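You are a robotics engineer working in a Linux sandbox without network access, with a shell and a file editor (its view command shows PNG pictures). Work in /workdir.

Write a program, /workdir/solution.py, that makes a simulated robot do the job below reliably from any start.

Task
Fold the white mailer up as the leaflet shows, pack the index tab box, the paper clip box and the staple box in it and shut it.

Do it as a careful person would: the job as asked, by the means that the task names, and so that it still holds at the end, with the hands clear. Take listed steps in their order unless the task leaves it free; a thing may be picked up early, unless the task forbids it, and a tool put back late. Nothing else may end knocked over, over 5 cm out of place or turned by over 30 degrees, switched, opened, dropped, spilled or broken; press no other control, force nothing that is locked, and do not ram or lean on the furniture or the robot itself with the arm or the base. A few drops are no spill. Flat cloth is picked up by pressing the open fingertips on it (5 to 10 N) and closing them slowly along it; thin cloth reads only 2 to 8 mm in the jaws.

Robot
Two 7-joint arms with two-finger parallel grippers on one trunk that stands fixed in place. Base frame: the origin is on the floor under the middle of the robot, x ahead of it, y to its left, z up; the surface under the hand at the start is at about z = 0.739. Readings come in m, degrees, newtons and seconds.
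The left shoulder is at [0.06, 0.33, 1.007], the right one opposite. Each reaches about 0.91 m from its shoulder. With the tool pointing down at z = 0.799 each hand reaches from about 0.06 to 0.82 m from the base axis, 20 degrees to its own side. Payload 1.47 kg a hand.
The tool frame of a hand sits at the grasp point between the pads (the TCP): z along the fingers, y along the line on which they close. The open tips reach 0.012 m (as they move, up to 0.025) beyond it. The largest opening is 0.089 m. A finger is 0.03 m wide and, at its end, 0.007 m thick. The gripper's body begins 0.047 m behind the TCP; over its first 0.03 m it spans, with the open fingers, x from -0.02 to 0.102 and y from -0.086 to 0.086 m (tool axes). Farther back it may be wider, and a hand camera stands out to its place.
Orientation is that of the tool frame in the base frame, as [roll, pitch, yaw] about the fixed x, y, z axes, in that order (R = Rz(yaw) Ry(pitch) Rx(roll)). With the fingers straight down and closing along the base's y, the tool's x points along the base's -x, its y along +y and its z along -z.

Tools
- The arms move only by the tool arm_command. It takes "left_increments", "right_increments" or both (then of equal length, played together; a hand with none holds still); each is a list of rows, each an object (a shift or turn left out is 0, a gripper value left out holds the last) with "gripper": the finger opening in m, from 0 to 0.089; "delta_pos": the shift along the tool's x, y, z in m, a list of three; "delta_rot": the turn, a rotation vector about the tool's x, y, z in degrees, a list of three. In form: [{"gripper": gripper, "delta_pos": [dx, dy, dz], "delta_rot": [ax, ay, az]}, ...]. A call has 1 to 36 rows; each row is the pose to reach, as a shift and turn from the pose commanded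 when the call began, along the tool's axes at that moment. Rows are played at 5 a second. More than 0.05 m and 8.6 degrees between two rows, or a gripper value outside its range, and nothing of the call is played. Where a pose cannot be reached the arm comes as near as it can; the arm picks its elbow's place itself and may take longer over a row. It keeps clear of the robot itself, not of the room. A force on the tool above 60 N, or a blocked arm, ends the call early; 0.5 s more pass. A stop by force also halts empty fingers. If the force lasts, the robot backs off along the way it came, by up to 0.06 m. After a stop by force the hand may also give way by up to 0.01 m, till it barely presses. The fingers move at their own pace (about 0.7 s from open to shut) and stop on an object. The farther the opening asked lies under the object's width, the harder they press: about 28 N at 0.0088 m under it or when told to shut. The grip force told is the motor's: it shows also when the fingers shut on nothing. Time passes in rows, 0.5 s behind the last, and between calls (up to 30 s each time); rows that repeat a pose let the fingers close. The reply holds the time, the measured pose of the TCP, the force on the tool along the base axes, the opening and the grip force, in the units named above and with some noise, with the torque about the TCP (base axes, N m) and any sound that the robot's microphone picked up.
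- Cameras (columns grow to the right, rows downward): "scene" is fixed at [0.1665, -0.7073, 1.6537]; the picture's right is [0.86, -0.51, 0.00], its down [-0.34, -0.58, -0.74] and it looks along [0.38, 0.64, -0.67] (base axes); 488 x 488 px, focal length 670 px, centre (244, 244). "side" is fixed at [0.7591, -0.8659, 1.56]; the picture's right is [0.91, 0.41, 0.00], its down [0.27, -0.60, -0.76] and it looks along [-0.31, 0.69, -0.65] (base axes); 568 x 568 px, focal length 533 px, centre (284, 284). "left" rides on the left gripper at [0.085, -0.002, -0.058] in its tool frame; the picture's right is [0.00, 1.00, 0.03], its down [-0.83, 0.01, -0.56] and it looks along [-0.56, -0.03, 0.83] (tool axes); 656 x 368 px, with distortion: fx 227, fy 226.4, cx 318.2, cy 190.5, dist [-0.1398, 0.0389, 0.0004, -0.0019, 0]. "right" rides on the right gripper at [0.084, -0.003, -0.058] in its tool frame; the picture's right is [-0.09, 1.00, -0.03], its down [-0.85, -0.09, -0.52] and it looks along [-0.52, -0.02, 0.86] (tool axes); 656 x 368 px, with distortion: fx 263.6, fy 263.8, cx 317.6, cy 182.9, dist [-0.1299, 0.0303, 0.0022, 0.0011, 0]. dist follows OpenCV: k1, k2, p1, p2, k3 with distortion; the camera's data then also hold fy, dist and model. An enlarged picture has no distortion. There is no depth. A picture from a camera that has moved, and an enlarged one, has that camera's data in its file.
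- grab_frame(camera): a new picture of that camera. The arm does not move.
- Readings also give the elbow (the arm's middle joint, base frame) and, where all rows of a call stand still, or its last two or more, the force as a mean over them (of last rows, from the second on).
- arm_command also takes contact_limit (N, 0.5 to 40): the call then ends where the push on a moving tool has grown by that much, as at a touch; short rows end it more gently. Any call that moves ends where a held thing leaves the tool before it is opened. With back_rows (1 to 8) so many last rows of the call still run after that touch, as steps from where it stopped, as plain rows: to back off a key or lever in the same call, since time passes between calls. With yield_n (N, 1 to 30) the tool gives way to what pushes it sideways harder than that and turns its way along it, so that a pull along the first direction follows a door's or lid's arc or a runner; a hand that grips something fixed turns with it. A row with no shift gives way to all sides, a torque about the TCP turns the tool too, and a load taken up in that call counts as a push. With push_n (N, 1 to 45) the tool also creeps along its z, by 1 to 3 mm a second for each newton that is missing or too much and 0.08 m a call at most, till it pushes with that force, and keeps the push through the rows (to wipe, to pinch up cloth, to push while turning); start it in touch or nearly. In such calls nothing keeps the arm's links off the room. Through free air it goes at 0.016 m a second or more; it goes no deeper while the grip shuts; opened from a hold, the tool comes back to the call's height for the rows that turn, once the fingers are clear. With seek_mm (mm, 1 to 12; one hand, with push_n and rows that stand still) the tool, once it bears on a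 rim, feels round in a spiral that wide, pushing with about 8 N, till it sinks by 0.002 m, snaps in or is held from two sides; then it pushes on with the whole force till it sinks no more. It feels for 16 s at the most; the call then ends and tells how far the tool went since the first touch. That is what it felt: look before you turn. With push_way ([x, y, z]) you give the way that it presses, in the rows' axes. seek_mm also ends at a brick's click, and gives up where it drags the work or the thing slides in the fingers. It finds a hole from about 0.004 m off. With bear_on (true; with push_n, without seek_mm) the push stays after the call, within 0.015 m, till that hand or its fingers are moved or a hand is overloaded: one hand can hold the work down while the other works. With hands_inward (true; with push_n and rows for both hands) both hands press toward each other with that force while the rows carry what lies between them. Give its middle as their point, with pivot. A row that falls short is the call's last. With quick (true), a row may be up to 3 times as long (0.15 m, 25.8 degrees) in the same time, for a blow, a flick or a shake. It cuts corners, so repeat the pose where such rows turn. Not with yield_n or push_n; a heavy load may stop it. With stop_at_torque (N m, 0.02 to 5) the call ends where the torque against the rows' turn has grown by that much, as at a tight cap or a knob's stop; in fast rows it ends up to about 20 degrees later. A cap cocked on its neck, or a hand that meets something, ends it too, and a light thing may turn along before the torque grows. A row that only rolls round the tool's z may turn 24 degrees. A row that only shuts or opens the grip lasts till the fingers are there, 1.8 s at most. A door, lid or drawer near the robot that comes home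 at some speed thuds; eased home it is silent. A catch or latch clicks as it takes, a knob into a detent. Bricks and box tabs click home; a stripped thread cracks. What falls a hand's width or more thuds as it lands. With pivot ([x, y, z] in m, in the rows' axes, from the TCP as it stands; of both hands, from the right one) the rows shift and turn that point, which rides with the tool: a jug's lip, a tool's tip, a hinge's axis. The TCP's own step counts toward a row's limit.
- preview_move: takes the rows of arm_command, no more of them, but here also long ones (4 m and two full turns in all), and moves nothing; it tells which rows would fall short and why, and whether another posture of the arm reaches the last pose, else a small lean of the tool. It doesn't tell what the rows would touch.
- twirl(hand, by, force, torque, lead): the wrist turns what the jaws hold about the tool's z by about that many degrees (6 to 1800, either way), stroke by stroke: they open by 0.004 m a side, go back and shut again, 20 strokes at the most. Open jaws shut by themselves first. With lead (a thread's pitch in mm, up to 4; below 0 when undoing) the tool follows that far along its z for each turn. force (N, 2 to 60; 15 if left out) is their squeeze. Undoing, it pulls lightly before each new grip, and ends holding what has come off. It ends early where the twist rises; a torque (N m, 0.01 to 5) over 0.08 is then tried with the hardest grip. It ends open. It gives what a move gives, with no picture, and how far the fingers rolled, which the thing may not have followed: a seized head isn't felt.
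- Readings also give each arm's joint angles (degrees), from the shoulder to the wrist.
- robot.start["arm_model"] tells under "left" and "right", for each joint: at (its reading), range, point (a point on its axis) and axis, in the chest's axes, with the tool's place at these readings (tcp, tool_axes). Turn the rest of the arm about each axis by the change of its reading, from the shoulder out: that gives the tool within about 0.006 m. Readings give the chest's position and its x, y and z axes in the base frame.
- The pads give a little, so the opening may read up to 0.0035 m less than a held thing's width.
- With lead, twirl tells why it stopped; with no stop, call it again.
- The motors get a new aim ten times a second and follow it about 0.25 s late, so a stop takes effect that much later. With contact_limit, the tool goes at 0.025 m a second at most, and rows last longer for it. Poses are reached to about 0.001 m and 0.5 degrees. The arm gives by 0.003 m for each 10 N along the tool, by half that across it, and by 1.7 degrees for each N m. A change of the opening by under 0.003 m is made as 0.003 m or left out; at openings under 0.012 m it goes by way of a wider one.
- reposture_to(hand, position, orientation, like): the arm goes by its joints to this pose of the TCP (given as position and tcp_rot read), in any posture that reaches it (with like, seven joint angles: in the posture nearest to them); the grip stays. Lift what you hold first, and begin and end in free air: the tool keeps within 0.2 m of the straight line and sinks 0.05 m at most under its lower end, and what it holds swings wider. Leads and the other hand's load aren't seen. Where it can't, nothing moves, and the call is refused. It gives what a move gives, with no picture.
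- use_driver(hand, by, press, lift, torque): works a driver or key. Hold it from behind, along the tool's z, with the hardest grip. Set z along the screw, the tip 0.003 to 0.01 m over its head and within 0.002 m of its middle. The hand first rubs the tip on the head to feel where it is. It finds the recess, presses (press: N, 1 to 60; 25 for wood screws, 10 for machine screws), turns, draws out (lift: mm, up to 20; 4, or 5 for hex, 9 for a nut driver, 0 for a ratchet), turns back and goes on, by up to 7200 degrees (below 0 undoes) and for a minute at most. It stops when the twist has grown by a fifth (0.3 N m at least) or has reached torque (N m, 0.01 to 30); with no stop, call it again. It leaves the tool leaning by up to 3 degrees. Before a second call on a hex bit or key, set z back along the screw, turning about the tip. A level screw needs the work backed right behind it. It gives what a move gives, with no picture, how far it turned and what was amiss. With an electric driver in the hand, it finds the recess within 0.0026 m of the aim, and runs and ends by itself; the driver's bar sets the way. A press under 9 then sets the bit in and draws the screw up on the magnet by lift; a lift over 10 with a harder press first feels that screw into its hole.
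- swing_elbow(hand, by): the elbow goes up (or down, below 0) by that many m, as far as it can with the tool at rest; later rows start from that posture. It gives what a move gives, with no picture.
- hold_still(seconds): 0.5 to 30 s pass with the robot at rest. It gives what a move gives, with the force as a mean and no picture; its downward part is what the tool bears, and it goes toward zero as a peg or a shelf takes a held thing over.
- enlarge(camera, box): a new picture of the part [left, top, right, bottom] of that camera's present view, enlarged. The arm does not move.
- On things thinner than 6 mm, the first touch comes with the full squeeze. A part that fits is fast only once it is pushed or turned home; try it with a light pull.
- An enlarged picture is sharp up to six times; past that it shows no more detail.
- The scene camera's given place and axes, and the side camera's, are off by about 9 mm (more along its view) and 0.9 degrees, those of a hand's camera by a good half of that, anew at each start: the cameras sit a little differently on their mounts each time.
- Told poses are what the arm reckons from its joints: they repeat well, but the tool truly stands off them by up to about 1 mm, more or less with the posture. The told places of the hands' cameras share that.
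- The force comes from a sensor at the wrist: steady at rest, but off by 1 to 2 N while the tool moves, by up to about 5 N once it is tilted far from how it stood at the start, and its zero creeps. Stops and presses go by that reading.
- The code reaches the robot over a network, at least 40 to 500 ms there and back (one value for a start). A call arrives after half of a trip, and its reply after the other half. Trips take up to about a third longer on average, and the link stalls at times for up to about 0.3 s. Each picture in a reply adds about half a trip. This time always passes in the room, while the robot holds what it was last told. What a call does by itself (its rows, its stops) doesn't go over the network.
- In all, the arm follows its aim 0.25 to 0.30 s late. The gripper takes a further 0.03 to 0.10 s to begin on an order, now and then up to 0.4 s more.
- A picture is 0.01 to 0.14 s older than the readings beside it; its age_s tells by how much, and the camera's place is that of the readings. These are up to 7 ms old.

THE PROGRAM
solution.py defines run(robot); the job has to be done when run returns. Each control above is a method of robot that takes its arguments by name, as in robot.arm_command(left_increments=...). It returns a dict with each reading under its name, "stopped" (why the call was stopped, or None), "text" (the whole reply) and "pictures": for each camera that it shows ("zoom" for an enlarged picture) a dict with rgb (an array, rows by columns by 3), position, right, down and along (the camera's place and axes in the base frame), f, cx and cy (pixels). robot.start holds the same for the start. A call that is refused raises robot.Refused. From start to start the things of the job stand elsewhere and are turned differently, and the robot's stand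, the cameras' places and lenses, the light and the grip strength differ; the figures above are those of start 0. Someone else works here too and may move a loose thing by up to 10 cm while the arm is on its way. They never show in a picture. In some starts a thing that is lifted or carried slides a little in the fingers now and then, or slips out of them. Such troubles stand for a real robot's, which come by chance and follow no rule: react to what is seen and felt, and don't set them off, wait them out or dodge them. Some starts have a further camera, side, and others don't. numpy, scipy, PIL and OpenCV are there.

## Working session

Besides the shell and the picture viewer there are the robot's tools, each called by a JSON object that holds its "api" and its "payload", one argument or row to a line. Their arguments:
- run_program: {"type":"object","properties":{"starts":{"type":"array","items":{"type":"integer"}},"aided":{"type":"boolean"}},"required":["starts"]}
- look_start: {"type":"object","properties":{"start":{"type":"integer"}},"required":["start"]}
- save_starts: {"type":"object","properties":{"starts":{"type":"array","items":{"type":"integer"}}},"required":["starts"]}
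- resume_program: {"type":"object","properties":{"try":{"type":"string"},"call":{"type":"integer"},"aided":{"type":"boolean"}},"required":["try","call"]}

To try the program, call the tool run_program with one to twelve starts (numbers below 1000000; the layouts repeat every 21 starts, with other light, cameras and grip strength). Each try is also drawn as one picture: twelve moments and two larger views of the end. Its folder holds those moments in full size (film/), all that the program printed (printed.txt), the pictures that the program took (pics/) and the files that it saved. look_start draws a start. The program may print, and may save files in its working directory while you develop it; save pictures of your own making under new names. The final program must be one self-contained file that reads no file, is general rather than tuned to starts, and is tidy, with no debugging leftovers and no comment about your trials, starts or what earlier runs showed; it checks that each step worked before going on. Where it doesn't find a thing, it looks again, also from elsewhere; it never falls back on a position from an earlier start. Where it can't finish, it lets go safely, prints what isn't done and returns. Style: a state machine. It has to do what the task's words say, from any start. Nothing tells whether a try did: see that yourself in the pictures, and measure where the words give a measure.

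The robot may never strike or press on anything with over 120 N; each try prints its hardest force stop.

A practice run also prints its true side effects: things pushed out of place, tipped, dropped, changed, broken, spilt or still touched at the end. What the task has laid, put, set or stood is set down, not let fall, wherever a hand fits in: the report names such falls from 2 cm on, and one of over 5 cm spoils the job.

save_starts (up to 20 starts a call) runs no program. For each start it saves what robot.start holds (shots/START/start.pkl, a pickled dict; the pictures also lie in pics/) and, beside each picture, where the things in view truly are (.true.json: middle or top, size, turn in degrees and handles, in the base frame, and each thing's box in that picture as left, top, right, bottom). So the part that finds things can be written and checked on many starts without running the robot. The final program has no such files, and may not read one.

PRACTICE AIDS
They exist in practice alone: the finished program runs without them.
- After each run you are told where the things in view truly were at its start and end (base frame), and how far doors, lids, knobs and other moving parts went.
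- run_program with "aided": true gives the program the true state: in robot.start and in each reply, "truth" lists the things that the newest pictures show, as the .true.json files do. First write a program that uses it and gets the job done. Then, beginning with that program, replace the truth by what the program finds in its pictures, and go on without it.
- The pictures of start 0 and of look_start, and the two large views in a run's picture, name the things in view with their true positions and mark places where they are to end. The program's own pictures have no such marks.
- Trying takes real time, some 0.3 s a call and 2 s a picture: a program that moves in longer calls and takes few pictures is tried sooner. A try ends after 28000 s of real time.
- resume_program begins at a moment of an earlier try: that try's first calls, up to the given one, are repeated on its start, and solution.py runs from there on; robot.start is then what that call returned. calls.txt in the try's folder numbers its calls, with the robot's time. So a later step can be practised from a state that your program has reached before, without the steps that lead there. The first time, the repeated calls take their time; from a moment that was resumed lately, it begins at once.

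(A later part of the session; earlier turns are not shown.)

View /tmp/m.png

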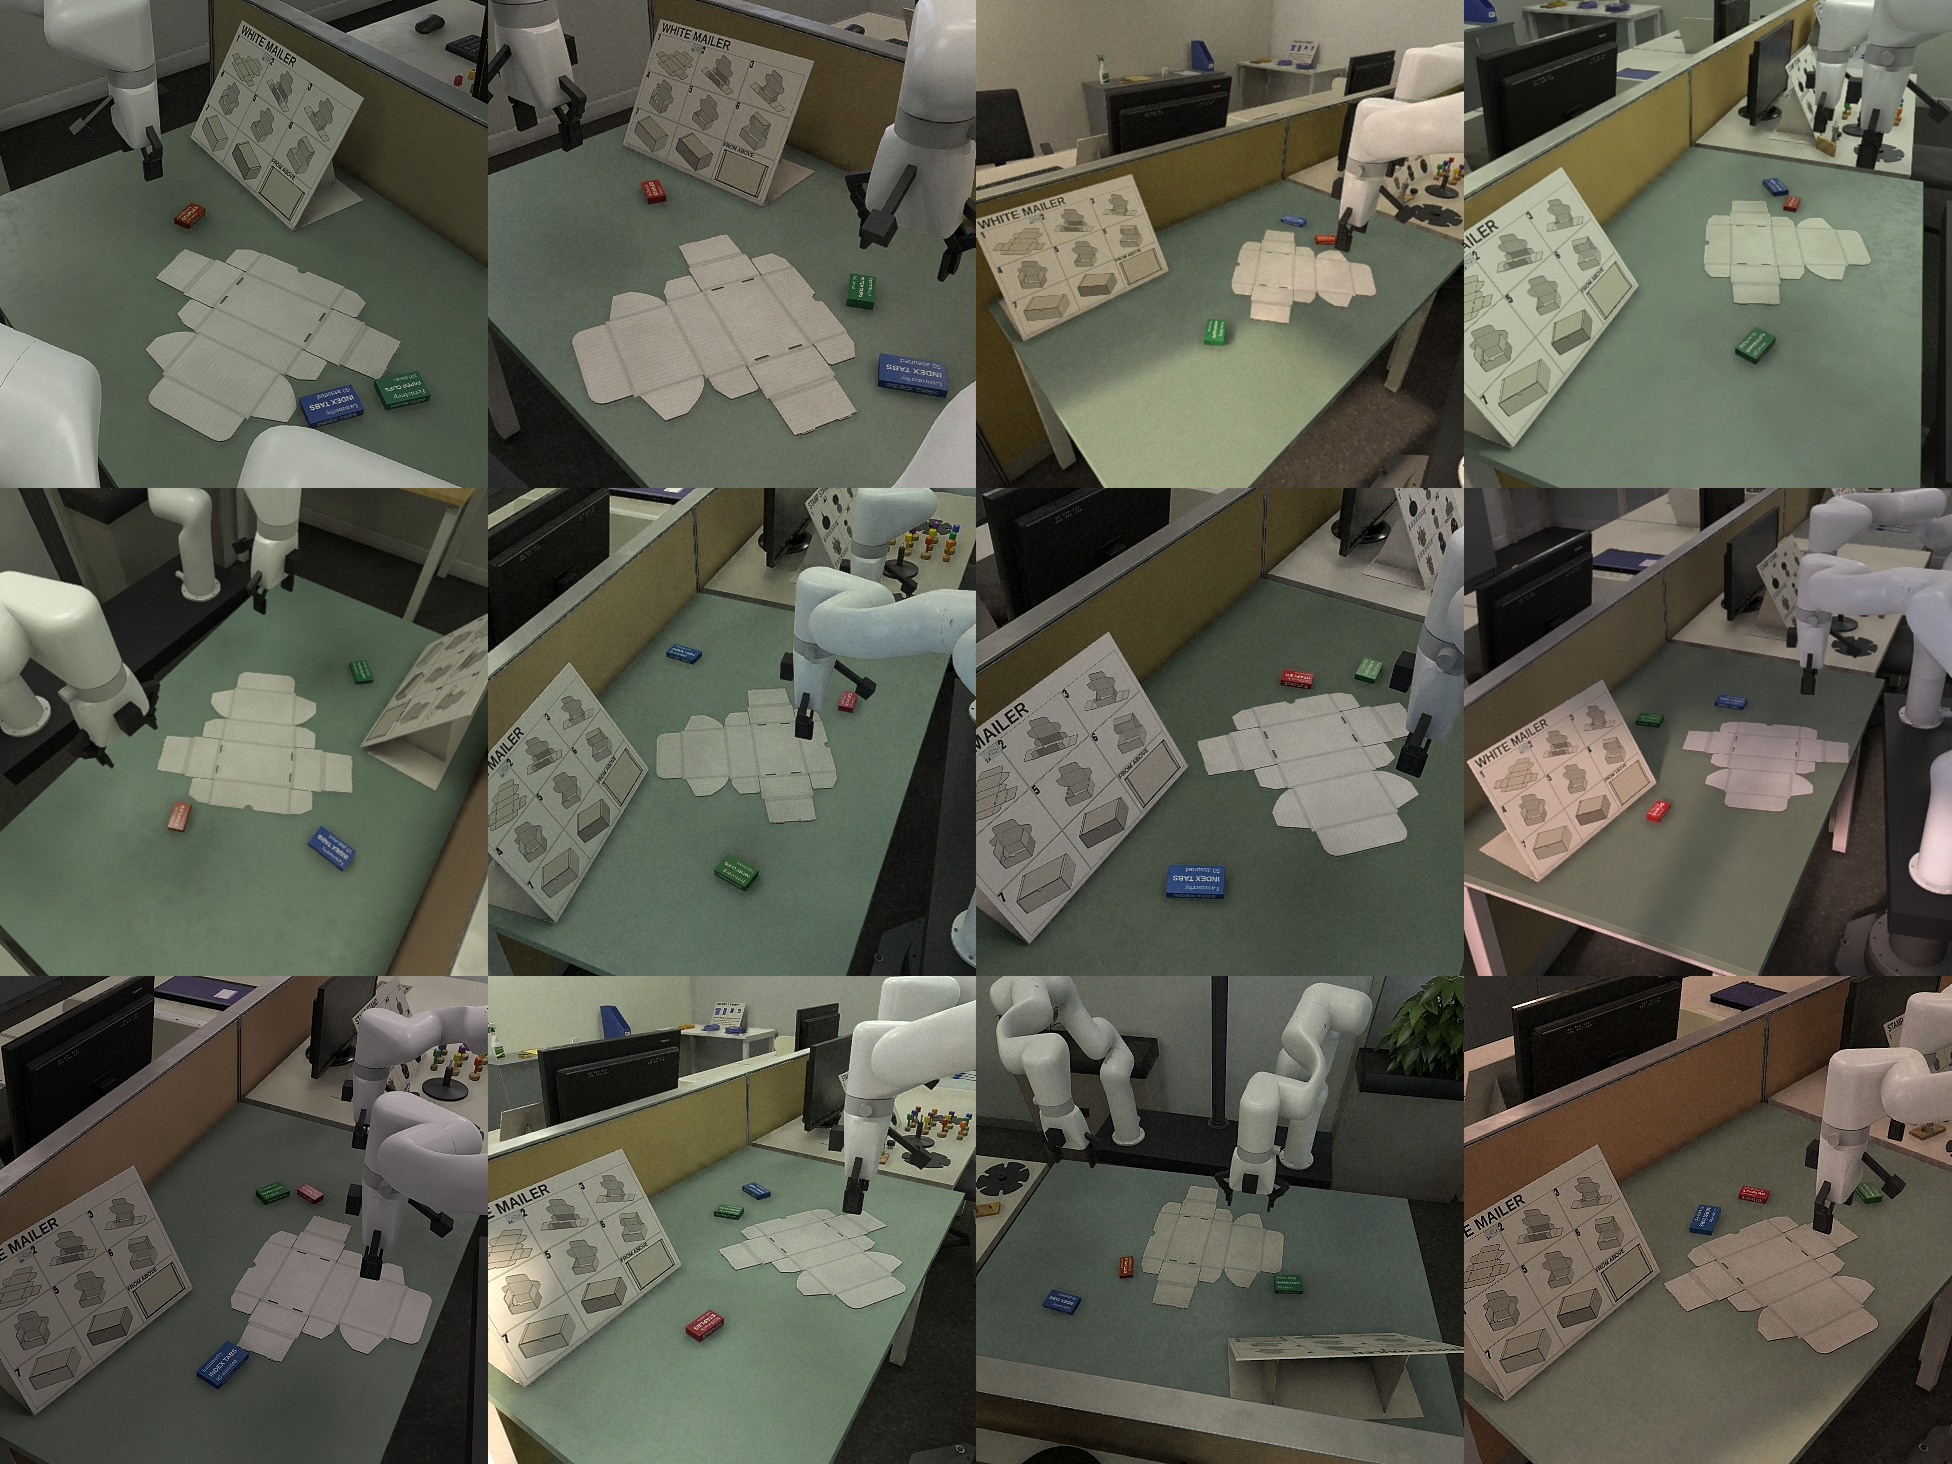

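```bash
cd /workdir; mkdir -p dev; cat > solution.py <<'EOF'
import numpy as np, pickle, time
from scipy.spatial.transform import Rotation as Rot
def run(robot):
    r=robot.start
    for t in r['truth']: print(t)
    def R(r,h): return Rot.from_euler('xyz',r[h+'_tcp_rot'],degrees=True).as_matrix()
    def go(r,h,p,Rn=None,g=None):
        p0=np.array(r[h+'_position']);R0=R(r,h)
        if Rn is None: Rn=R0
        d=R0.T@(np.array(p)-p0); rv=Rot.from_matrix(R0.T@Rn).as_rotvec(degrees=True)
        n=int(max(np.linalg.norm(d)/0.04,np.linalg.norm(rv)/7,3))+1
        rows=[dict(delta_pos=list(d*(i+1)/n),delta_rot=list(rv*(i+1)/n)) for i in range(n)]
        if g is not None:
            for x in rows: x['gripper']=g
        r=robot.arm_command(**{h+'_increments':rows}); print(r['text']); print(list(r.keys()), list(r.get('pictures',{}))); return r
    robot.enlarge(camera='scene',box=[130,10,335,215])
    robot.enlarge(camera='scene',box=[70,180,380,490])
    robot.enlarge(camera='scene',box=[0,40,120,160])
    robot.enlarge(camera='scene',box=[345,145,488,288])
    r=go(r,'right',[0.45,-0.5,1.05],g=0.0)
    r=go(r,'left',[0.55,0.3,1.0],Rot.from_euler('y',-25,degrees=True).as_matrix()@R(r,'left'))
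    x=robot.grab_frame(camera='left')
    print(x['text'])
    for t in x['truth']: print(t)
    robot.enlarge(camera='left',box=[200,60,456,260])
EOF
```

```text
(no output)
```

{"api": "run_program", "payload": {
  "starts": [1],
  "aided": true
}}

```text
start 1: the program crashed; ended at 1 s after 2 calls; force stops 0; side effects: none; picture: runs/002_start1/film.png
truly, at the start (base frame, m): white mailer middle [0.577, -0.094, 0.745], turned 62.0 degrees; index tab box middle [0.614, -0.349, 0.751], turned 115.0 degrees; white mailer inside top [0.574, -0.092, 0.746], turned 62.0 degrees; paper clip box middle [0.732, -0.202, 0.753], turned -155.0 degrees; staple box middle [0.749, 0.296, 0.752], turned 57.0 degrees; white mailer left inner wall middle [0.483, -0.267, 0.745], turned to 0.0 degrees (shut 90.0, open 0.0); white mailer left wall top middle [0.5, -0.236, 0.745], turned to 0.0 degrees (shut 90.0, open 0.0); white mailer left front ear middle [0.598, -0.234, 0.745], turned to -0.0 degrees (shut 90.0, open 0.0); white mailer left outer wall middle [0.517, -0.205, 0.745], turned to -0.0 degrees (shut 90.0, open 0.0); white mailer right lid wing middle [0.477, 0.081, 0.745], turned to 0.0 degrees (shut 90.0, open 0.0); white mailer left back ear middle [0.448, -0.153, 0.745], turned to 0.0 degrees (shut 90.0, open 0.0); white mailer front wall middle [0.653, -0.135, 0.745], turned to 0.0 degrees (shut 90.0, open 0.0); white mailer tuck flap middle [0.355, 0.027, 0.745], turned to -0.0 degrees (shut 90.0, open 0.0); white mailer right back ear middle [0.556, 0.047, 0.745], turned to 0.0 degrees (shut 90.0, open 0.0); white mailer lid middle [0.426, -0.012, 0.745], turned to -0.0 degrees (shut 90.0, open 0.0); white mailer back wall middle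 [0.501, -0.052, 0.745], turned to -0.0 degrees (shut 90.0, open 0.0)
truly, at the end (base frame, m): white mailer middle [0.577, -0.094, 0.745], turned 62.0 degrees; index tab box middle [0.614, -0.349, 0.751], turned 115.0 degrees; white mailer inside top [0.574, -0.092, 0.746], turned 62.0 degrees; paper clip box middle [0.732, -0.202, 0.753], turned -155.0 degrees; staple box middle [0.749, 0.296, 0.752], turned 57.0 degrees; white mailer left inner wall middle [0.483, -0.267, 0.745], turned to 0.0 degrees (shut 90.0, open 0.0); white mailer left wall top middle [0.5, -0.236, 0.745], turned to 0.0 degrees (shut 90.0, open 0.0); white mailer left front ear middle [0.598, -0.234, 0.745], turned to -0.0 degrees (shut 90.0, open 0.0); white mailer left outer wall middle [0.517, -0.205, 0.745], turned to -0.0 degrees (shut 90.0, open 0.0); white mailer right lid wing middle [0.477, 0.081, 0.745], turned to 0.0 degrees (shut 90.0, open 0.0); white mailer left back ear middle [0.448, -0.153, 0.745], turned to 0.0 degrees (shut 90.0, open 0.0); white mailer front wall middle [0.653, -0.135, 0.745], turned to 0.0 degrees (shut 90.0, open 0.0); white mailer tuck flap middle [0.355, 0.027, 0.745], turned to -0.0 degrees (shut 90.0, open 0.0); white mailer right back ear middle [0.556, 0.047, 0.745], turned to 0.0 degrees (shut 90.0, open 0.0); white mailer lid middle [0.426, -0.012, 0.745], turned to -0.0 degrees (shut 90.0, open 0.0); white mailer back wall middle [0.501, -0.052, 0.745], turned to -0.0 degrees (shut 90.0, open 0.0)
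truly, parts that move: white mailer left inner wall turns from 90 (shut) to 0 (open) degrees: 0 at the start, 0 to 0 on the way, 0 at the end; white mailer left wall top turns from 90 (shut) to 0 (open) degrees: 0 at the start, 0 to 0 on the way, 0 at the end; white mailer left front ear turns from 90 (shut) to 0 (open) degrees: -0 at the start, -0 to -0 on the way, -0 at the end; white mailer left outer wall turns from 90 (shut) to 0 (open) degrees: -0 at the start, -0 to -0 on the way, -0 at the end; white mailer right lid wing turns from 90 (shut) to 0 (open) degrees: 0 at the start, 0 to 0 on the way, 0 at the end; white mailer left back ear turns from 90 (shut) to 0 (open) degrees: 0 at the start, 0 to 0 on the way, 0 at the end; white mailer front wall turns from 90 (shut) to 0 (open) degrees: 0 at the start, 0 to 0 on the way, 0 at the end; white mailer tuck flap turns from 90 (shut) to 0 (open) degrees: -0 at the start, -0 to -0 on the way, -0 at the end
: 'white mailer left front ear', 'centre': [0.598, -0.234, 0.745], 'handles': [[0.586, -0.248, 0.745]], 'moves': 'turns', 'axis': [-0.88, 0.48, 0.0], 'pivot': [0.611, -0.214, 0.745], 'now': -0.0, 'shut_open': [90.0, 0.0]}
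{'name': 'white mailer left outer wall', 'centre': [0.517, -0.205, 0.745], 'moves': 'turns', 'axis': [-0.88, 0.48, 0.0], 'pivot': [0.533, -0.176, 0.745], 'now': -0.0, 'shut_open': [90.0, 0.0]}
{'name': 'white mailer right lid wing', 'centre': [0.477, 0.081, 0.745], 'handles': [[0.479, 0.107, 0.745]], 'moves': 'turns', 'axis': [0.88, -0.48, 0.0], 'pivot': [0.467, 0.059, 0.745], 'now': 0.0, 'shut_open': [90.0, 0.0]}
{'name': 'white mailer left back ear', 'centre': [0.448, -0.153, 0.745], 'handles': [[0.443, -0.171, 0.745]], 'moves': 'turns', 'axis': [-0.88, 0.48, 0.0], 'pivot': [0.458, -0.131, 0.745], 'now': 0.0, 'shut_open': [90.0, 0.0]}
{'name': 'white mailer front wall', 'centre': [0.653, -0.135, 0.745], 'moves': 'turns', 'axis': [-0.48, -0.88, 0.0], 'pivot': [0.625, -0.119, 0.745], 'now': 0.0, 'shut_open': [90.0, 0.0]}
{'name': 'white mailer tuck flap', 'centre': [0.355, 0.027, 0.745], 'handles': [[0.336, 0.037, 0.745]], 'moves': 'turns', 'axis': [0.48, 0.88, 0.0], 'pivot': [0.38, 0.013, 0.745], 'now': -0.0, 'shut_open': [90.0, 0.0]}
{'name': 'white mailer right back ear', 'centre': [0.556, 0.047, 0.745], 'handles': [[0.568, 0.061, 0.745]], 'moves': 'turns', 'axis': [0.88, -0.48, 0.0], 'pivot': [0.543, 0.027, 0.745], 'now': 0.0, 'shut_open': [90.0, 0.0]}
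{'name': 'white mailer lid', 'centre': [0.426, -0.012, 0.745], 'moves': 'turns', 'axis': [0.48, 0.88, 0.0], 'pivot': [0.472, -0.037, 0.745], 'now': -0.0, 'shut_open': [90.0, 0.0]}
{'name': 'white mailer back wall', 'centre': [0.501, -0.052, 0.745], 'moves': 'turns', 'axis': [0.48, 0.88, 0.0], 'pivot': [0.53, -0.068, 0.745], 'now': -0.0, 'shut_open': [90.0, 0.0]}
Traceback (most recent call last):
  File "solution.py", line 17, in run
    robot.enlarge(camera='scene',box=[70,180,380,490])
    ~~~~~~~~~~~~~^^^^^^^^^^^^^^^^^^^^^^^^^^^^^^^^^^^^^
Refused: 490 is not a number from 0 to 488
```

```bash
cd /workdir; sed -i 's/380,490/378,488/; s/for t in r\[.truth.\]: print(t)/pass/; s/    for t in x\[.truth.\]: print(t)//' solution.py; sed -i "s/print(r\['text'\]); //" solution.py; ls -R runs/002_start1 | head -40
```

```text
runs/002_start1:
calls.txt
film
film.png
pics
printed.txt
solution.py

runs/002_start1/film:
00_0s.png
01_0s.png
02_0s.png
03_0s.png
04_0s.png
05_0s.png
06_1s.png
07_1s.png
08_1s.png
09_1s.png
10_1s.png
11_1s.png

runs/002_start1/pics:
000_left.json
000_left.png
000_right.json
000_right.png
000_scene.json
000_scene.png
000_side.json
000_side.png
001_zoom.json
001_zoom.png
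```

{"api": "run_program", "payload": {
  "starts": [1],
  "aided": true
}}

```text
start 1: the program ran to its end; ended at 8 s after 8 calls; force stops 0; side effects: none; picture: runs/003_start1/film.png
truly, at the start (base frame, m): white mailer middle [0.577, -0.094, 0.745], turned 62.0 degrees; index tab box middle [0.614, -0.349, 0.751], turned 115.0 degrees; white mailer inside top [0.574, -0.092, 0.746], turned 62.0 degrees; paper clip box middle [0.732, -0.202, 0.753], turned -155.0 degrees; staple box middle [0.749, 0.296, 0.752], turned 57.0 degrees; white mailer left inner wall middle [0.483, -0.267, 0.745], turned to 0.0 degrees (shut 90.0, open 0.0); white mailer left wall top middle [0.5, -0.236, 0.745], turned to 0.0 degrees (shut 90.0, open 0.0); white mailer left front ear middle [0.598, -0.234, 0.745], turned to -0.0 degrees (shut 90.0, open 0.0); white mailer left outer wall middle [0.517, -0.205, 0.745], turned to -0.0 degrees (shut 90.0, open 0.0); white mailer right lid wing middle [0.477, 0.081, 0.745], turned to 0.0 degrees (shut 90.0, open 0.0); white mailer left back ear middle [0.448, -0.153, 0.745], turned to 0.0 degrees (shut 90.0, open 0.0); white mailer front wall middle [0.653, -0.135, 0.745], turned to 0.0 degrees (shut 90.0, open 0.0); white mailer tuck flap middle [0.355, 0.027, 0.745], turned to -0.0 degrees (shut 90.0, open 0.0); white mailer right back ear middle [0.556, 0.047, 0.745], turned to 0.0 degrees (shut 90.0, open 0.0); white mailer lid middle [0.426, -0.012, 0.745], turned to -0.0 degrees (shut 90.0, open 0.0); white mailer back wall middle [0.501, -0.052, 0.745], turned to -0.0 degrees (shut 90.0, open 0.0)
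truly, at the end (base frame, m): white mailer middle [0.577, -0.094, 0.745], turned 62.0 degrees; index tab box middle [0.614, -0.349, 0.751], turned 115.0 degrees; white mailer inside top [0.574, -0.092, 0.746], turned 62.0 degrees; paper clip box middle [0.732, -0.202, 0.753], turned -155.0 degrees; staple box middle [0.749, 0.296, 0.752], turned 57.0 degrees; white mailer right lid wing middle [0.477, 0.081, 0.745], turned to 0.0 degrees (shut 90.0, open 0.0); white mailer right inner wall middle [0.671, 0.08, 0.745], turned to 0.0 degrees (shut 90.0, open 0.0); white mailer right back ear middle [0.556, 0.047, 0.745], turned to 0.0 degrees (shut 90.0, open 0.0); peg board middle [0.502, -0.717, 0.766], turned -117.0 degrees; white mailer right wall top middle [0.654, 0.049, 0.745], turned to 0.0 degrees (shut 90.0, open 0.0); white mailer left inner wall middle [0.483, -0.267, 0.745], turned to 0.0 degrees (shut 90.0, open 0.0); white mailer right outer wall middle [0.637, 0.017, 0.745], turned to -0.0 degrees (shut 90.0, open 0.0); white mailer left wall top middle [0.5, -0.236, 0.745], turned to 0.0 degrees (shut 90.0, open 0.0); white mailer lid middle [0.426, -0.012, 0.745], turned to -0.0 degrees (shut 90.0, open 0.0); white mailer tuck flap middle [0.355, 0.027, 0.745], turned to -0.0 degrees (shut 90.0, open 0.0); large slotted disc middle [0.327, -0.776, 0.762], turned -108.0 degrees
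truly, parts that move: white mailer left inner wall turns from 90 (shut) to 0 (open) degrees: 0 at the start, 0 to 0 on the way, 0 at the end; white mailer left wall top turns from 90 (shut) to 0 (open) degrees: 0 at the start, 0 to 0 on the way, 0 at the end; white mailer left front ear turns from 90 (shut) to 0 (open) degrees: -0 at the start, -0 to -0 on the way, -0 at the end; white mailer left outer wall turns from 90 (shut) to 0 (open) degrees: -0 at the start, -0 to -0 on the way, -0 at the end; white mailer right lid wing turns from 90 (shut) to 0 (open) degrees: 0 at the start, 0 to 0 on the way, 0 at the end; white mailer left back ear turns from 90 (shut) to 0 (open) degrees: 0 at the start, 0 to 0 on the way, 0 at the end; white mailer front wall turns from 90 (shut) to 0 (open) degrees: 0 at the start, 0 to 0 on the way, 0 at the end; white mailer tuck flap turns from 90 (shut) to 0 (open) degrees: -0 at the start, -0 to -0 on the way, -0 at the end
['stopped', 'text', 'time', 'left_position', 'left_tcp_rot', 'left_ft_force', 'left_wrist_torque', 'left_opening', 'left_grasp_force', 'left_joint angles', 'left_elbow', 'right_position', 'right_tcp_rot', 'right_ft_force', 'right_wrist_torque', 'right_opening', 'right_grasp_force', 'right_joint angles', 'right_elbow', "right joints allow a turn about the tool's z of", 'chest position', 'chest axes', 'truth', 'pictures'] []
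['stopped', 'text', 'time', 'left_position', 'left_tcp_rot', 'left_ft_force', 'left_wrist_torque', 'left_opening', 'left_grasp_force', 'left_joint angles', 'left_elbow', 'right_position', 'right_tcp_rot', 'right_ft_force', 'right_wrist_torque', 'right_opening', 'right_grasp_force', 'right_joint angles', 'right_elbow', "left joints allow a turn about the tool's z of", 'chest position', 'chest axes', 'truth', 'pictures'] []
taken
```

```bash
cd /workdir; ls runs/003_start1/pics; cat runs/003_start1/calls.txt | cut -c1-200; python3 -c "
from PIL import Image
import glob
for f in sorted(glob.glob('runs/003_start1/pics/*.png'))+['runs/003_start1/film.png']+glob.glob('runs/003_start1/film/*')[:1]: print(f,Image.open(f).size)
"
```

```text
000_left.json
000_left.png
000_right.json
000_right.png
000_scene.json
000_scene.png
000_side.json
000_side.png
001_zoom.json
001_zoom.png
002_zoom.json
002_zoom.png
003_zoom.json
003_zoom.png
004_zoom.json
004_zoom.png
008_left.json
008_left.png
009_zoom.json
009_zoom.png
1 0.2 s enlarge
2 0.7 s enlarge
3 1.1 s enlarge
4 1.6 s enlarge
5 4.6 s arm_command
6 6.6 s arm_command
7 6.9 s grab_frame
8 7.4 s enlarge
runs/003_start1/pics/000_left.png (656, 368)
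runs/003_start1/pics/000_right.png (656, 368)
runs/003_start1/pics/000_scene.png (488, 488)
runs/003_start1/pics/000_side.png (568, 568)
runs/003_start1/pics/001_zoom.png (488, 488)
runs/003_start1/pics/002_zoom.png (488, 488)
runs/003_start1/pics/003_zoom.png (488, 488)
runs/003_start1/pics/004_zoom.png (488, 488)
runs/003_start1/pics/008_left.png (656, 368)
runs/003_start1/pics/009_zoom.png (656, 373)
runs/003_start1/film.png (1280, 1000)
runs/003_start1/film/10_8s.png (640, 400)
```

View /workdir/runs/003_start1/pics/001_zoom.png

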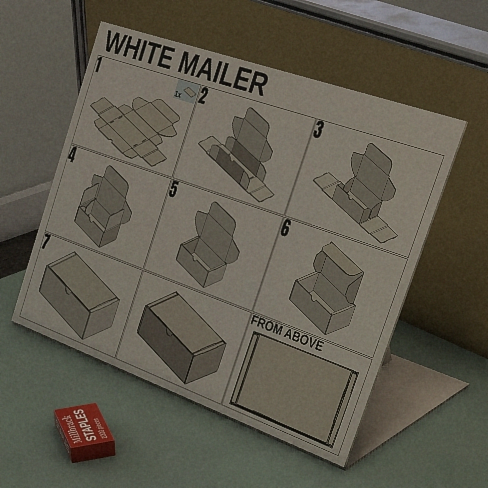

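View /workdir/runs/003_start1/pics/002_zoom.png

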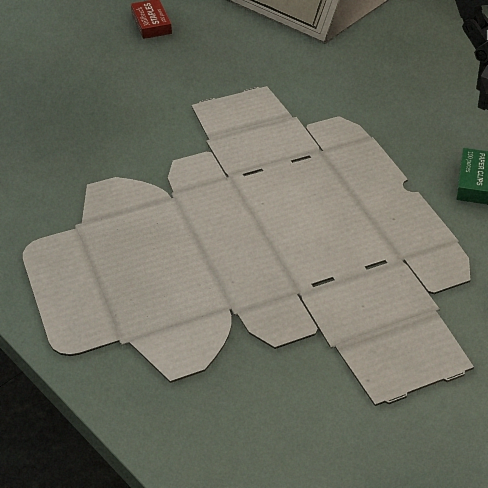

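View /workdir/runs/003_start1/film.png

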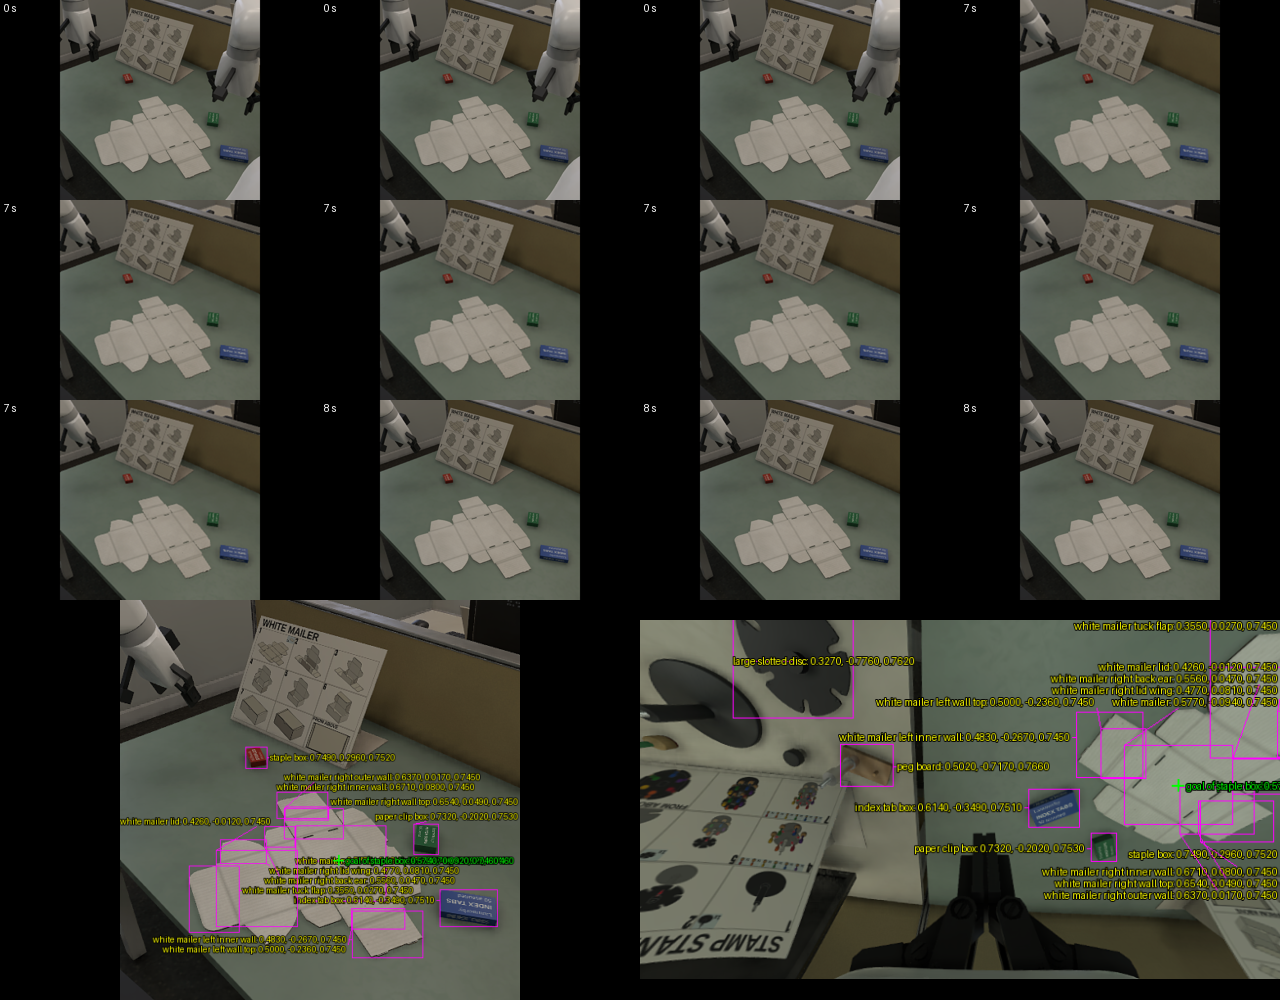

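```bash
cd /workdir; python3 -c "
from PIL import Image
W=Image.new('RGB',(1312,488+373))
p='runs/003_start1/pics/'
import numpy as np
def g(f): 
    a=np.array(Image.open(p+f).convert('RGB'))/255.
    return Image.fromarray((a**0.6*255).astype('uint8'))
W.paste(g('003_zoom.png'),(0,0));W.paste(g('004_zoom.png'),(488,0));W.paste(g('008_left.png'),(0,488));W.paste(g('009_zoom.png'),(656,488))
W.save('/tmp/m.png')
"
```

```text
(no output)
```

View /tmp/m.png

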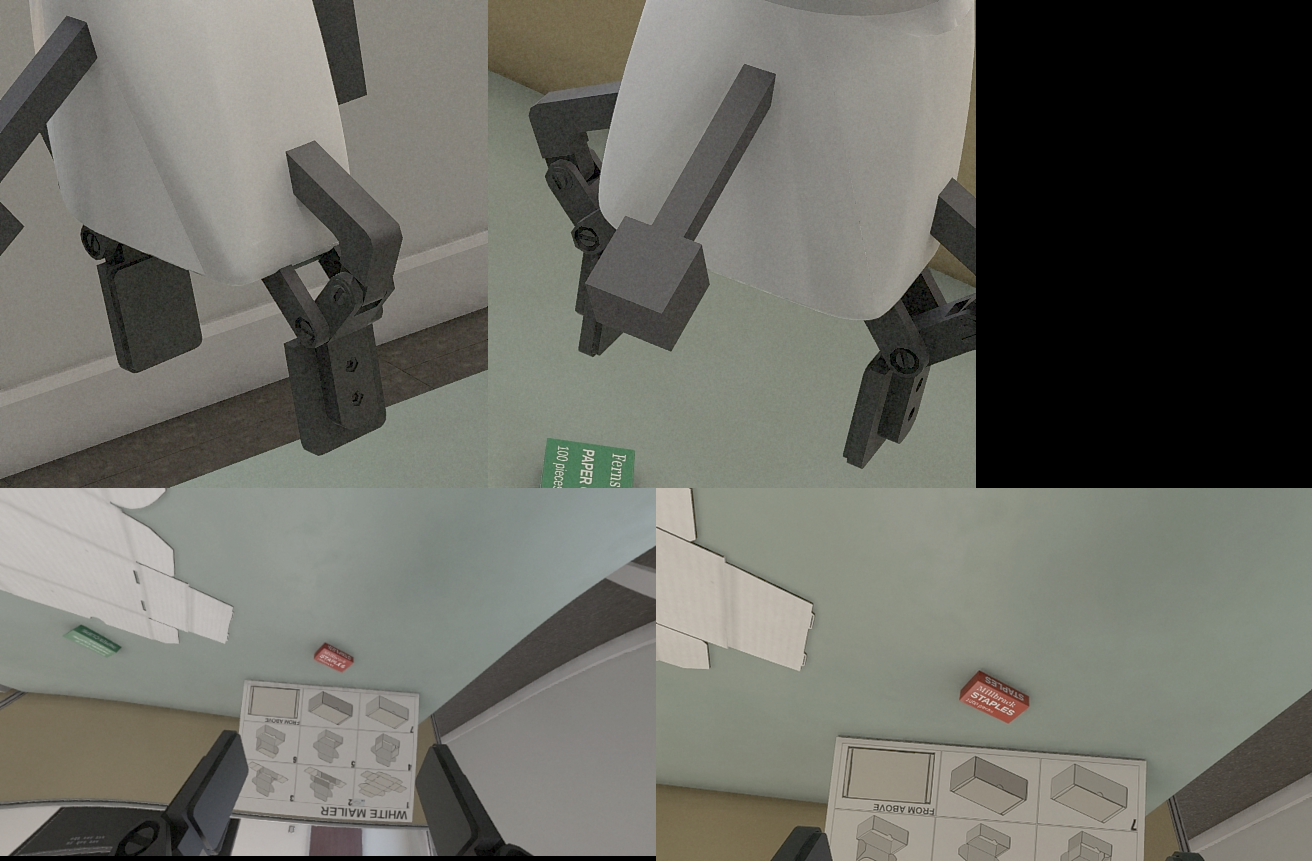

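```bash
cd /workdir
cat > dev/lib.py <<'EOF'
import numpy as np, cv2, pickle, os, time
from scipy.spatial.transform import Rotation as Rot, Slerp
H=('left','right')
def rot(ax,d): return Rot.from_euler(ax,d,degrees=True).as_matrix()
def rv(v,d): v=np.array(v,float); return Rot.from_rotvec(v/np.linalg.norm(v)*np.radians(d)).as_matrix()
def unit(v): v=np.array(v,float); return v/np.linalg.norm(v)
def frame(z,x):
    z=unit(z); x=np.array(x,float); x=unit(x-z*(x@z)); return np.column_stack([x,np.cross(z,x),z])
DOWN=frame([0,0,-1],[-1,0,0])
def tipz(g):
    y=0.035465-(0.0889-g)/2
    return 0.012+np.sqrt(0.055**2-y*y)-0.042039
class Bot:
    def __init__(s,robot):
        s.r=robot; s.last=robot.start; s.cmd={}; s.g={}
        for h in H: s.sync(h); s.g[h]=float(np.clip(s.last[h+'_opening'],0,0.089)); s.g[h]=0. if s.g[h]<0.004 else s.g[h]
        s.T={}; s.note(s.last); s.n=0; s.shots=[]; s.f=open('log.txt','w')
    def log(s,*a): print(*a,file=s.f,flush=True)
    def note(s,r):
        s.seen=[]
        for t in r.get('truth',[]): k=t['name'].replace('white mailer ',''); s.T[k]=t; s.seen.append(k)
    def meas(s,h): return np.array(s.last[h+'_position']),Rot.from_euler('xyz',s.last[h+'_tcp_rot'],degrees=True).as_matrix()
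    def sync(s,h): s.cmd[h]=s.meas(h)
    def F(s,h): return np.array(s.last[h+'_ft_force'])
    def ang(s): return ' '.join('%s=%.0f'%(''.join(w[0] for w in k.split()),s.T[k]['now']) for k in sorted(s.seen) if 'now' in s.T[k])
    def rows(s,h,path):
        p0,R0=s.cmd[h]
        return [dict(delta_pos=(R0.T@(p-p0)).tolist(),delta_rot=Rot.from_matrix(R0.T@R).as_rotvec(degrees=True).tolist(),gripper=float(g)) for p,R,g in path]
    def play(s,paths,**kw):
        n=max(len(p) for p in paths.values())
        paths={h:p+[p[-1]]*(n-len(p)) for h,p in paths.items()}
        for i in range(0,n,36):
            r=s.r.arm_command(**{h+'_increments':s.rows(h,p[i:i+36]) for h,p in paths.items()},**kw)
            s.last=r; s.note(r); s.n+=1
            extra=[l for l in r['text'].split('\n') if not l.startswith(('left_','right_','chest','time','left joints','right joints'))]
            msg=''
            for h,p in paths.items():
                q=p[i:i+36][-1]; s.cmd[h]=(q[0],q[1]); s.g[h]=q[2]
                m=s.meas(h); e=m[0]-q[0]
                msg+=' %s p=%s e=%s r=%.1f F=%s o=%.4f'%(h[0],m[0],np.round(e*1000,1),Rot.from_matrix(m[1].T@q[1]).magnitude()*57.3,r[h+'_ft_force'],r[h+'_opening'])
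                if r['stopped'] or 'push_n' in kw or 'yield_n' in kw or np.linalg.norm(e)>0.012: s.sync(h)
            s.log('#%d t=%.1f'%(s.n,r['time']),msg,r['stopped'] or '',extra or '','|',s.ang())
            if r['stopped']: break
        return r
    def line(s,a,b,step=0.03,turn=7):
        n=int(max(np.linalg.norm(b[0]-a[0])/step,Rot.from_matrix(a[1].T@b[1]).magnitude()*57.3/turn))+1
        w=Rot.from_matrix(a[1].T@b[1]).as_rotvec()
        return [(a[0]+(b[0]-a[0])*t,a[1]@Rot.from_rotvec(w*t).as_matrix(),b[2]) for t in np.arange(1,n+1)/n]
    def path(s,h,pts,step=0.03,turn=7):
        a=(*s.cmd[h],s.g[h]); out=[]
        for q in pts:
            q=tuple(q)+(None,)*(3-len(q))
            b=(a[0] if q[0] is None else np.array(q[0],float),a[1] if q[1] is None else q[1],a[2] if q[2] is None else q[2])
            out+=s.line(a,b,step,turn); a=b
        return out
    def go(s,h,*pts,step=0.03,turn=7,**kw): return s.play({h:s.path(h,pts,step,turn)},**kw)
    def go2(s,L,R,step=0.03,turn=7,**kw): return s.play({'left':s.path('left',L,step,turn),'right':s.path('right',R,step,turn)},**kw)
    def pic(s,cam,keep=True):
        r=s.r.grab_frame(camera=cam); s.note(r); s.n+=1; p=r['pictures'][cam]
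        if keep: s.shots.append(p['rgb'])
        return p
    def zoom(s,cam,box,keep=True):
        r=s.r.enlarge(camera=cam,box=[int(v) for v in box]); s.note(r); s.n+=1; p=r['pictures']['zoom']
        if keep: s.shots.append(p['rgb'])
        return p
    def look(s,cam,P,size=0.3):
        c=s.r.start['pictures'].get(cam) if cam in s.r.start.get('pictures',{}) else None
        if c is None:
            if not hasattr(s,'cams'): s.cams={}
            if cam not in s.cams: s.cams[cam]=s.pic(cam,False)
            c=s.cams[cam]
        d=np.array(P)-c['position']; z=d@c['along']; u=c['cx']+c['f']*(d@c['right'])/z; v=c['cy']+c['f']*(d@c['down'])/z; w=c['f']*size/2/z
        n=c['rgb'].shape[0]; u=np.clip(u,w,n-w); v=np.clip(v,w,n-w)
        p=s.zoom(cam,[u-w,v-w,u+w,v+w]); s.log('  pic',len(s.shots)-1,s.ang()); return p
    def sheet(s,name='sheet.png',w=400,cols=4):
        if not s.shots: return
        ims=[]
        for i,a in enumerate(s.shots):
            k=w/max(a.shape[:2]); b=np.zeros((w,w,3),np.uint8); a=cv2.resize(a,None,fx=k,fy=k,interpolation=cv2.INTER_AREA)[:w,:w]
            a=(255*np.clip(a/np.percentile(a,99.5),0,1)**0.8).astype(np.uint8)
            b[:a.shape[0],:a.shape[1]]=a; cv2.putText(b,str(i),(5,20),0,0.7,(255,255,0),2); ims.append(b)
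        cols=min(cols,len(ims))
        while len(ims)%cols: ims.append(ims[0]*0)
        cv2.imwrite(name,np.vstack([np.hstack(ims[i:i+cols]) for i in range(0,len(ims),cols)])[:,:,::-1])
EOF
cat > dev/mk.sh <<'EOF'
#!/bin/bash
# usage: dev/mk.sh < experiment body
cat /workdir/dev/lib.py - > /workdir/solution.py; python3 -m py_compile /workdir/solution.py
EOF
chmod +x dev/mk.sh
dev/mk.sh <<'EOF'
def run(robot):
    b=Bot(robot); P=[]
    print(os.getcwd(), os.path.exists('/workdir/dev/lib.py'))
    Rv=rot('y',33)@DOWN
    b.go2([([0.55,0.04,1.03],Rv)],[([0.45,-0.4,1.05],DOWN,0)])
    P.append(b.pic('left')); P.append(b.zoom('left',[100,0,540,368]))
    for x,y in[(0.51,0.14),(0.68,0.1)]:
        b.go('left',([x+0.03,y,0.86],Rv)); P.append(b.pic('left',False));P.append(b.zoom('left',[130,30,510,330]))
    # leaflet
    b.go('left',([0.66,0.3,0.92],rot('y',-25)@DOWN)); P.append(b.pic('left',False)); P.append(b.zoom('left',[170,70,470,330]))
    # right gripper seen by the left camera
    b.go('left',([0.42,0.0,1.12],Rv))
    Rr=frame([0,1,0],[0,0,-1])
    b.go('right',([0.38,-0.3,0.93],frame([0,1,-1],[-1,0,0])),([0.38,-0.1,0.93],frame([0,1,0],[-1,0,0])),([0.38,0.05,0.93],))
    P.append(b.zoom('left',[130,70,430,290])); P[-1]['tool']=b.meas('right')
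    b.go('right',([0.38,0.05,0.93],Rr))
    P.append(b.zoom('left',[230,120,400,260])); P[-1]['tool']=b.meas('right')
    b.go('right',(None,None,0.089))
    P.append(b.zoom('left',[220,105,410,275])); P[-1]['tool']=b.meas('right')
    b.go('right',([0.38,0.05,0.93],frame([0,1,0],[-1,0,0]),0),([0.38,0.05,0.93],frame([0,1,0],[0,0,1])))
    P.append(b.zoom('left',[230,120,400,260])); P[-1]['tool']=b.meas('right')
    pickle.dump(P,open('P.pkl','wb')); b.sheet(w=480)
EOF
```

```text
(no output)
```

{"api": "run_program", "payload": {
  "starts": [12],
  "aided": true
}}

```text
start 12: the program ran to its end; ended at 29 s after 21 calls; force stops 0; side effects: none; picture: runs/004_start12/film.png
truly, at the start (base frame, m): white mailer middle [0.513, 0.039, 0.737], turned -90.0 degrees; index tab box middle [0.878, -0.277, 0.743], turned -166.0 degrees; white mailer inside top [0.517, 0.039, 0.739], turned -90.0 degrees; paper clip box middle [0.651, -0.209, 0.744], turned 108.0 degrees; staple box middle [0.388, 0.296, 0.744], turned -135.0 degrees; white mailer left front ear middle [0.428, 0.153, 0.737], turned to -0.0 degrees (shut 90.0, open 0.0); white mailer left outer wall middle [0.513, 0.165, 0.737], turned to -0.0 degrees (shut 90.0, open 0.0); white mailer left wall top middle [0.513, 0.201, 0.737], turned to 0.0 degrees (shut 90.0, open 0.0); white mailer front wall middle [0.427, 0.039, 0.737], turned to 0.0 degrees (shut 90.0, open 0.0); white mailer left inner wall middle [0.513, 0.236, 0.737], turned to 0.0 degrees (shut 90.0, open 0.0); white mailer right inner wall middle [0.513, -0.158, 0.737], turned to 0.0 degrees (shut 90.0, open 0.0); white mailer left back ear middle [0.598, 0.152, 0.737], turned to 0.0 degrees (shut 90.0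, open 0.0); white mailer right wall top middle [0.513, -0.123, 0.737], turned to 0.0 degrees (shut 90.0, open 0.0); white mailer back wall middle [0.599, 0.039, 0.737], turned to -0.0 degrees (shut 90.0, open 0.0); white mailer right front ear middle [0.428, -0.075, 0.737], turned to -0.0 degrees (shut 90.0, open 0.0); white mailer right outer wall middle [0.513, -0.087, 0.737], turned to -0.0 degrees (shut 90.0, open 0.0)
truly, at the end (base frame, m): white mailer middle [0.513, 0.039, 0.737], turned -90.0 degrees; index tab box middle [0.878, -0.277, 0.743], turned -166.0 degrees; white mailer inside top [0.517, 0.039, 0.739], turned -90.0 degrees; paper clip box middle [0.651, -0.209, 0.744], turned 108.0 degrees; staple box middle [0.388, 0.296, 0.744], turned -135.0 degrees; white mailer front wall middle [0.427, 0.039, 0.737], turned to 0.0 degrees (shut 90.0, open 0.0); white mailer left front ear middle [0.428, 0.153, 0.737], turned to -0.0 degrees (shut 90.0, open 0.0); white mailer right front ear middle [0.428, -0.075, 0.737], turned to -0.0 degrees (shut 90.0, open 0.0); white mailer left outer wall middle [0.513, 0.165, 0.737], turned to -0.0 degrees (shut 90.0, open 0.0); white mailer right outer wall middle [0.513, -0.087, 0.737], turned to -0.0 degrees (shut 90.0, open 0.0); white mailer left wall top middle [0.513, 0.201, 0.737], turned to 0.0 degrees (shut 90.0, open 0.0); white mailer right wall top middle [0.513, -0.123, 0.737], turned to 0.0 degrees (shut 90.0, open 0.0); white mailer back wall middle [0.599, 0.039, 0.737], turned to -0.0 degrees (shut 90.0, open 0.0); white mailer left inner wall middle [0.513, 0.236, 0.737], turned to 0.0 degrees (shut 90.0, open 0.0); white mailer left back ear middle [0.598, 0.152, 0.737], turned to 0.0 degrees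 (shut 90.0, open 0.0); white mailer right inner wall middle [0.513, -0.158, 0.737], turned to 0.0 degrees (shut 90.0, open 0.0)
truly, parts that move: white mailer left front ear turns from 90 (shut) to 0 (open) degrees: -0 at the start, -0 to -0 on the way, -0 at the end; white mailer left outer wall turns from 90 (shut) to 0 (open) degrees: -0 at the start, -0 to -0 on the way, -0 at the end; white mailer left wall top turns from 90 (shut) to 0 (open) degrees: 0 at the start, 0 to 0 on the way, 0 at the end; white mailer front wall turns from 90 (shut) to 0 (open) degrees: 0 at the start, 0 to 0 on the way, 0 at the end; white mailer left inner wall turns from 90 (shut) to 0 (open) degrees: 0 at the start, 0 to 0 on the way, 0 at the end; white mailer right inner wall turns from 90 (shut) to 0 (open) degrees: 0 at the start, 0 to 0 on the way, 0 at the end; white mailer left back ear turns from 90 (shut) to 0 (open) degrees: 0 at the start, 0 to 0 on the way, 0 at the end; white mailer right wall top turns from 90 (shut) to 0 (open) degrees: 0 at the start, 0 to 0 on the way, 0 at the end
/workdir/runs/004_start12 True
```

```bash
cd /workdir; d=$(ls -d runs/* | tail -1); ls $d; cut -c1-260 $d/log.txt; cp $d/sheet.png /tmp/m.png
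```

```text
P.pkl
calls.txt
film
film.png
log.txt
pics
printed.txt
sheet.png
solution.py
#1 t=1.8  l p=[0.537  0.0521 1.0291] e=[-13.   12.1  -0.9] r=4.1 F=[0.0, -0.1, -0.5] o=0.0888 r p=[ 0.4701 -0.3851  1.0439] e=[20.1 14.9 -6.1] r=0.3 F=[0.1, 0.1, -0.1] o=0.0000  ['left hand out of reach, approached as far as the arm can: row 5 (row 5: the arm 
#4 t=4.6  l p=[0.5388 0.1391 0.8601] e=[-1.2 -0.9  0.1] r=0.5 F=[0.0, -0.2, -0.2] o=0.0888   | bw=-0 fw=0 lbe=0 lfe=-0 liw=0 llw=0 low=-0 lwt=0 l=-0 rbe=0 row=-0
#7 t=6.6  l p=[0.6007 0.1257 0.8597] e=[-109.3   25.7   -0.3] r=0.4 F=[-0.3, -0.1, -0.1] o=0.0888  ['left hand out of reach, approached as far as the arm can: row 3 (row 3: the arm is stretched; short by 0.024 m and 0.0 degrees)'] | bw=-0 fw=0 lbe=0 lfe=-0 liw
#10 t=9.8  l p=[0.6593 0.3004 0.9207] e=[-0.7  0.4  0.7] r=0.3 F=[0.3, 0.3, 0.1] o=0.0888   | bw=-0 lbe=0 lfe=-0 liw=0 llw=0 low=-0 lwt=0 l=-0 riw=0 tf=-0
#13 t=14.0  l p=[ 0.4201 -0.0013  1.1193] e=[ 0.1 -1.3 -0.7] r=0.2 F=[0.3, -0.1, -0.3] o=0.0888   | bw=-0 fw=0 lbe=0 lfe=-0 low=-0 lwt=0 rbe=0 rfe=-0 riw=0 row=-0 rwt=0
#14 t=18.8  r p=[0.3805 0.05   0.9321] e=[ 0.5 -0.   2.1] r=0.2 F=[-0.8, -2.5, 0.8] o=0.0000   | bw=-0 fw=0 lbe=0 lfe=-0 liw=0 low=-0 lwt=0 rfe=-0 riw=0 row=-0 rwt=0
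#16 t=21.4  r p=[0.3794 0.0497 0.933 ] e=[-0.6 -0.3  3. ] r=42.4 F=[-1.1, -2.6, 1.2] o=0.0000 stopped in row 9 (right hand): the arm was blocked (forearm on something outside); the commanded pose is now the measured one ['right hand out of reach, approached as
#18 t=23.2  r p=[0.3796 0.0496 0.9315] e=[ 0.2 -0.1 -1.5] r=0.4 F=[-0.8, -2.6, 1.5] o=0.0888  ['the right forearm leant on something, up to 14 N', 'stops so far: 1'] | bw=-0 fw=0 lbe=0 lfe=-0 liw=0 low=-0 lwt=0 rfe=-0 riw=0 row=-0 rwt=0
#20 t=28.3  r p=[0.3801 0.0502 0.929 ] e=[ 0.1  0.2 -1. ] r=0.6 F=[-0.9, -2.5, 1.0] o=0.0000  ['stops so far: 1'] | bw=-0 fw=0 lbe=0 lfe=-0 liw=0 low=-0 lwt=0 rfe=-0 riw=0 row=-0 rwt=0
```

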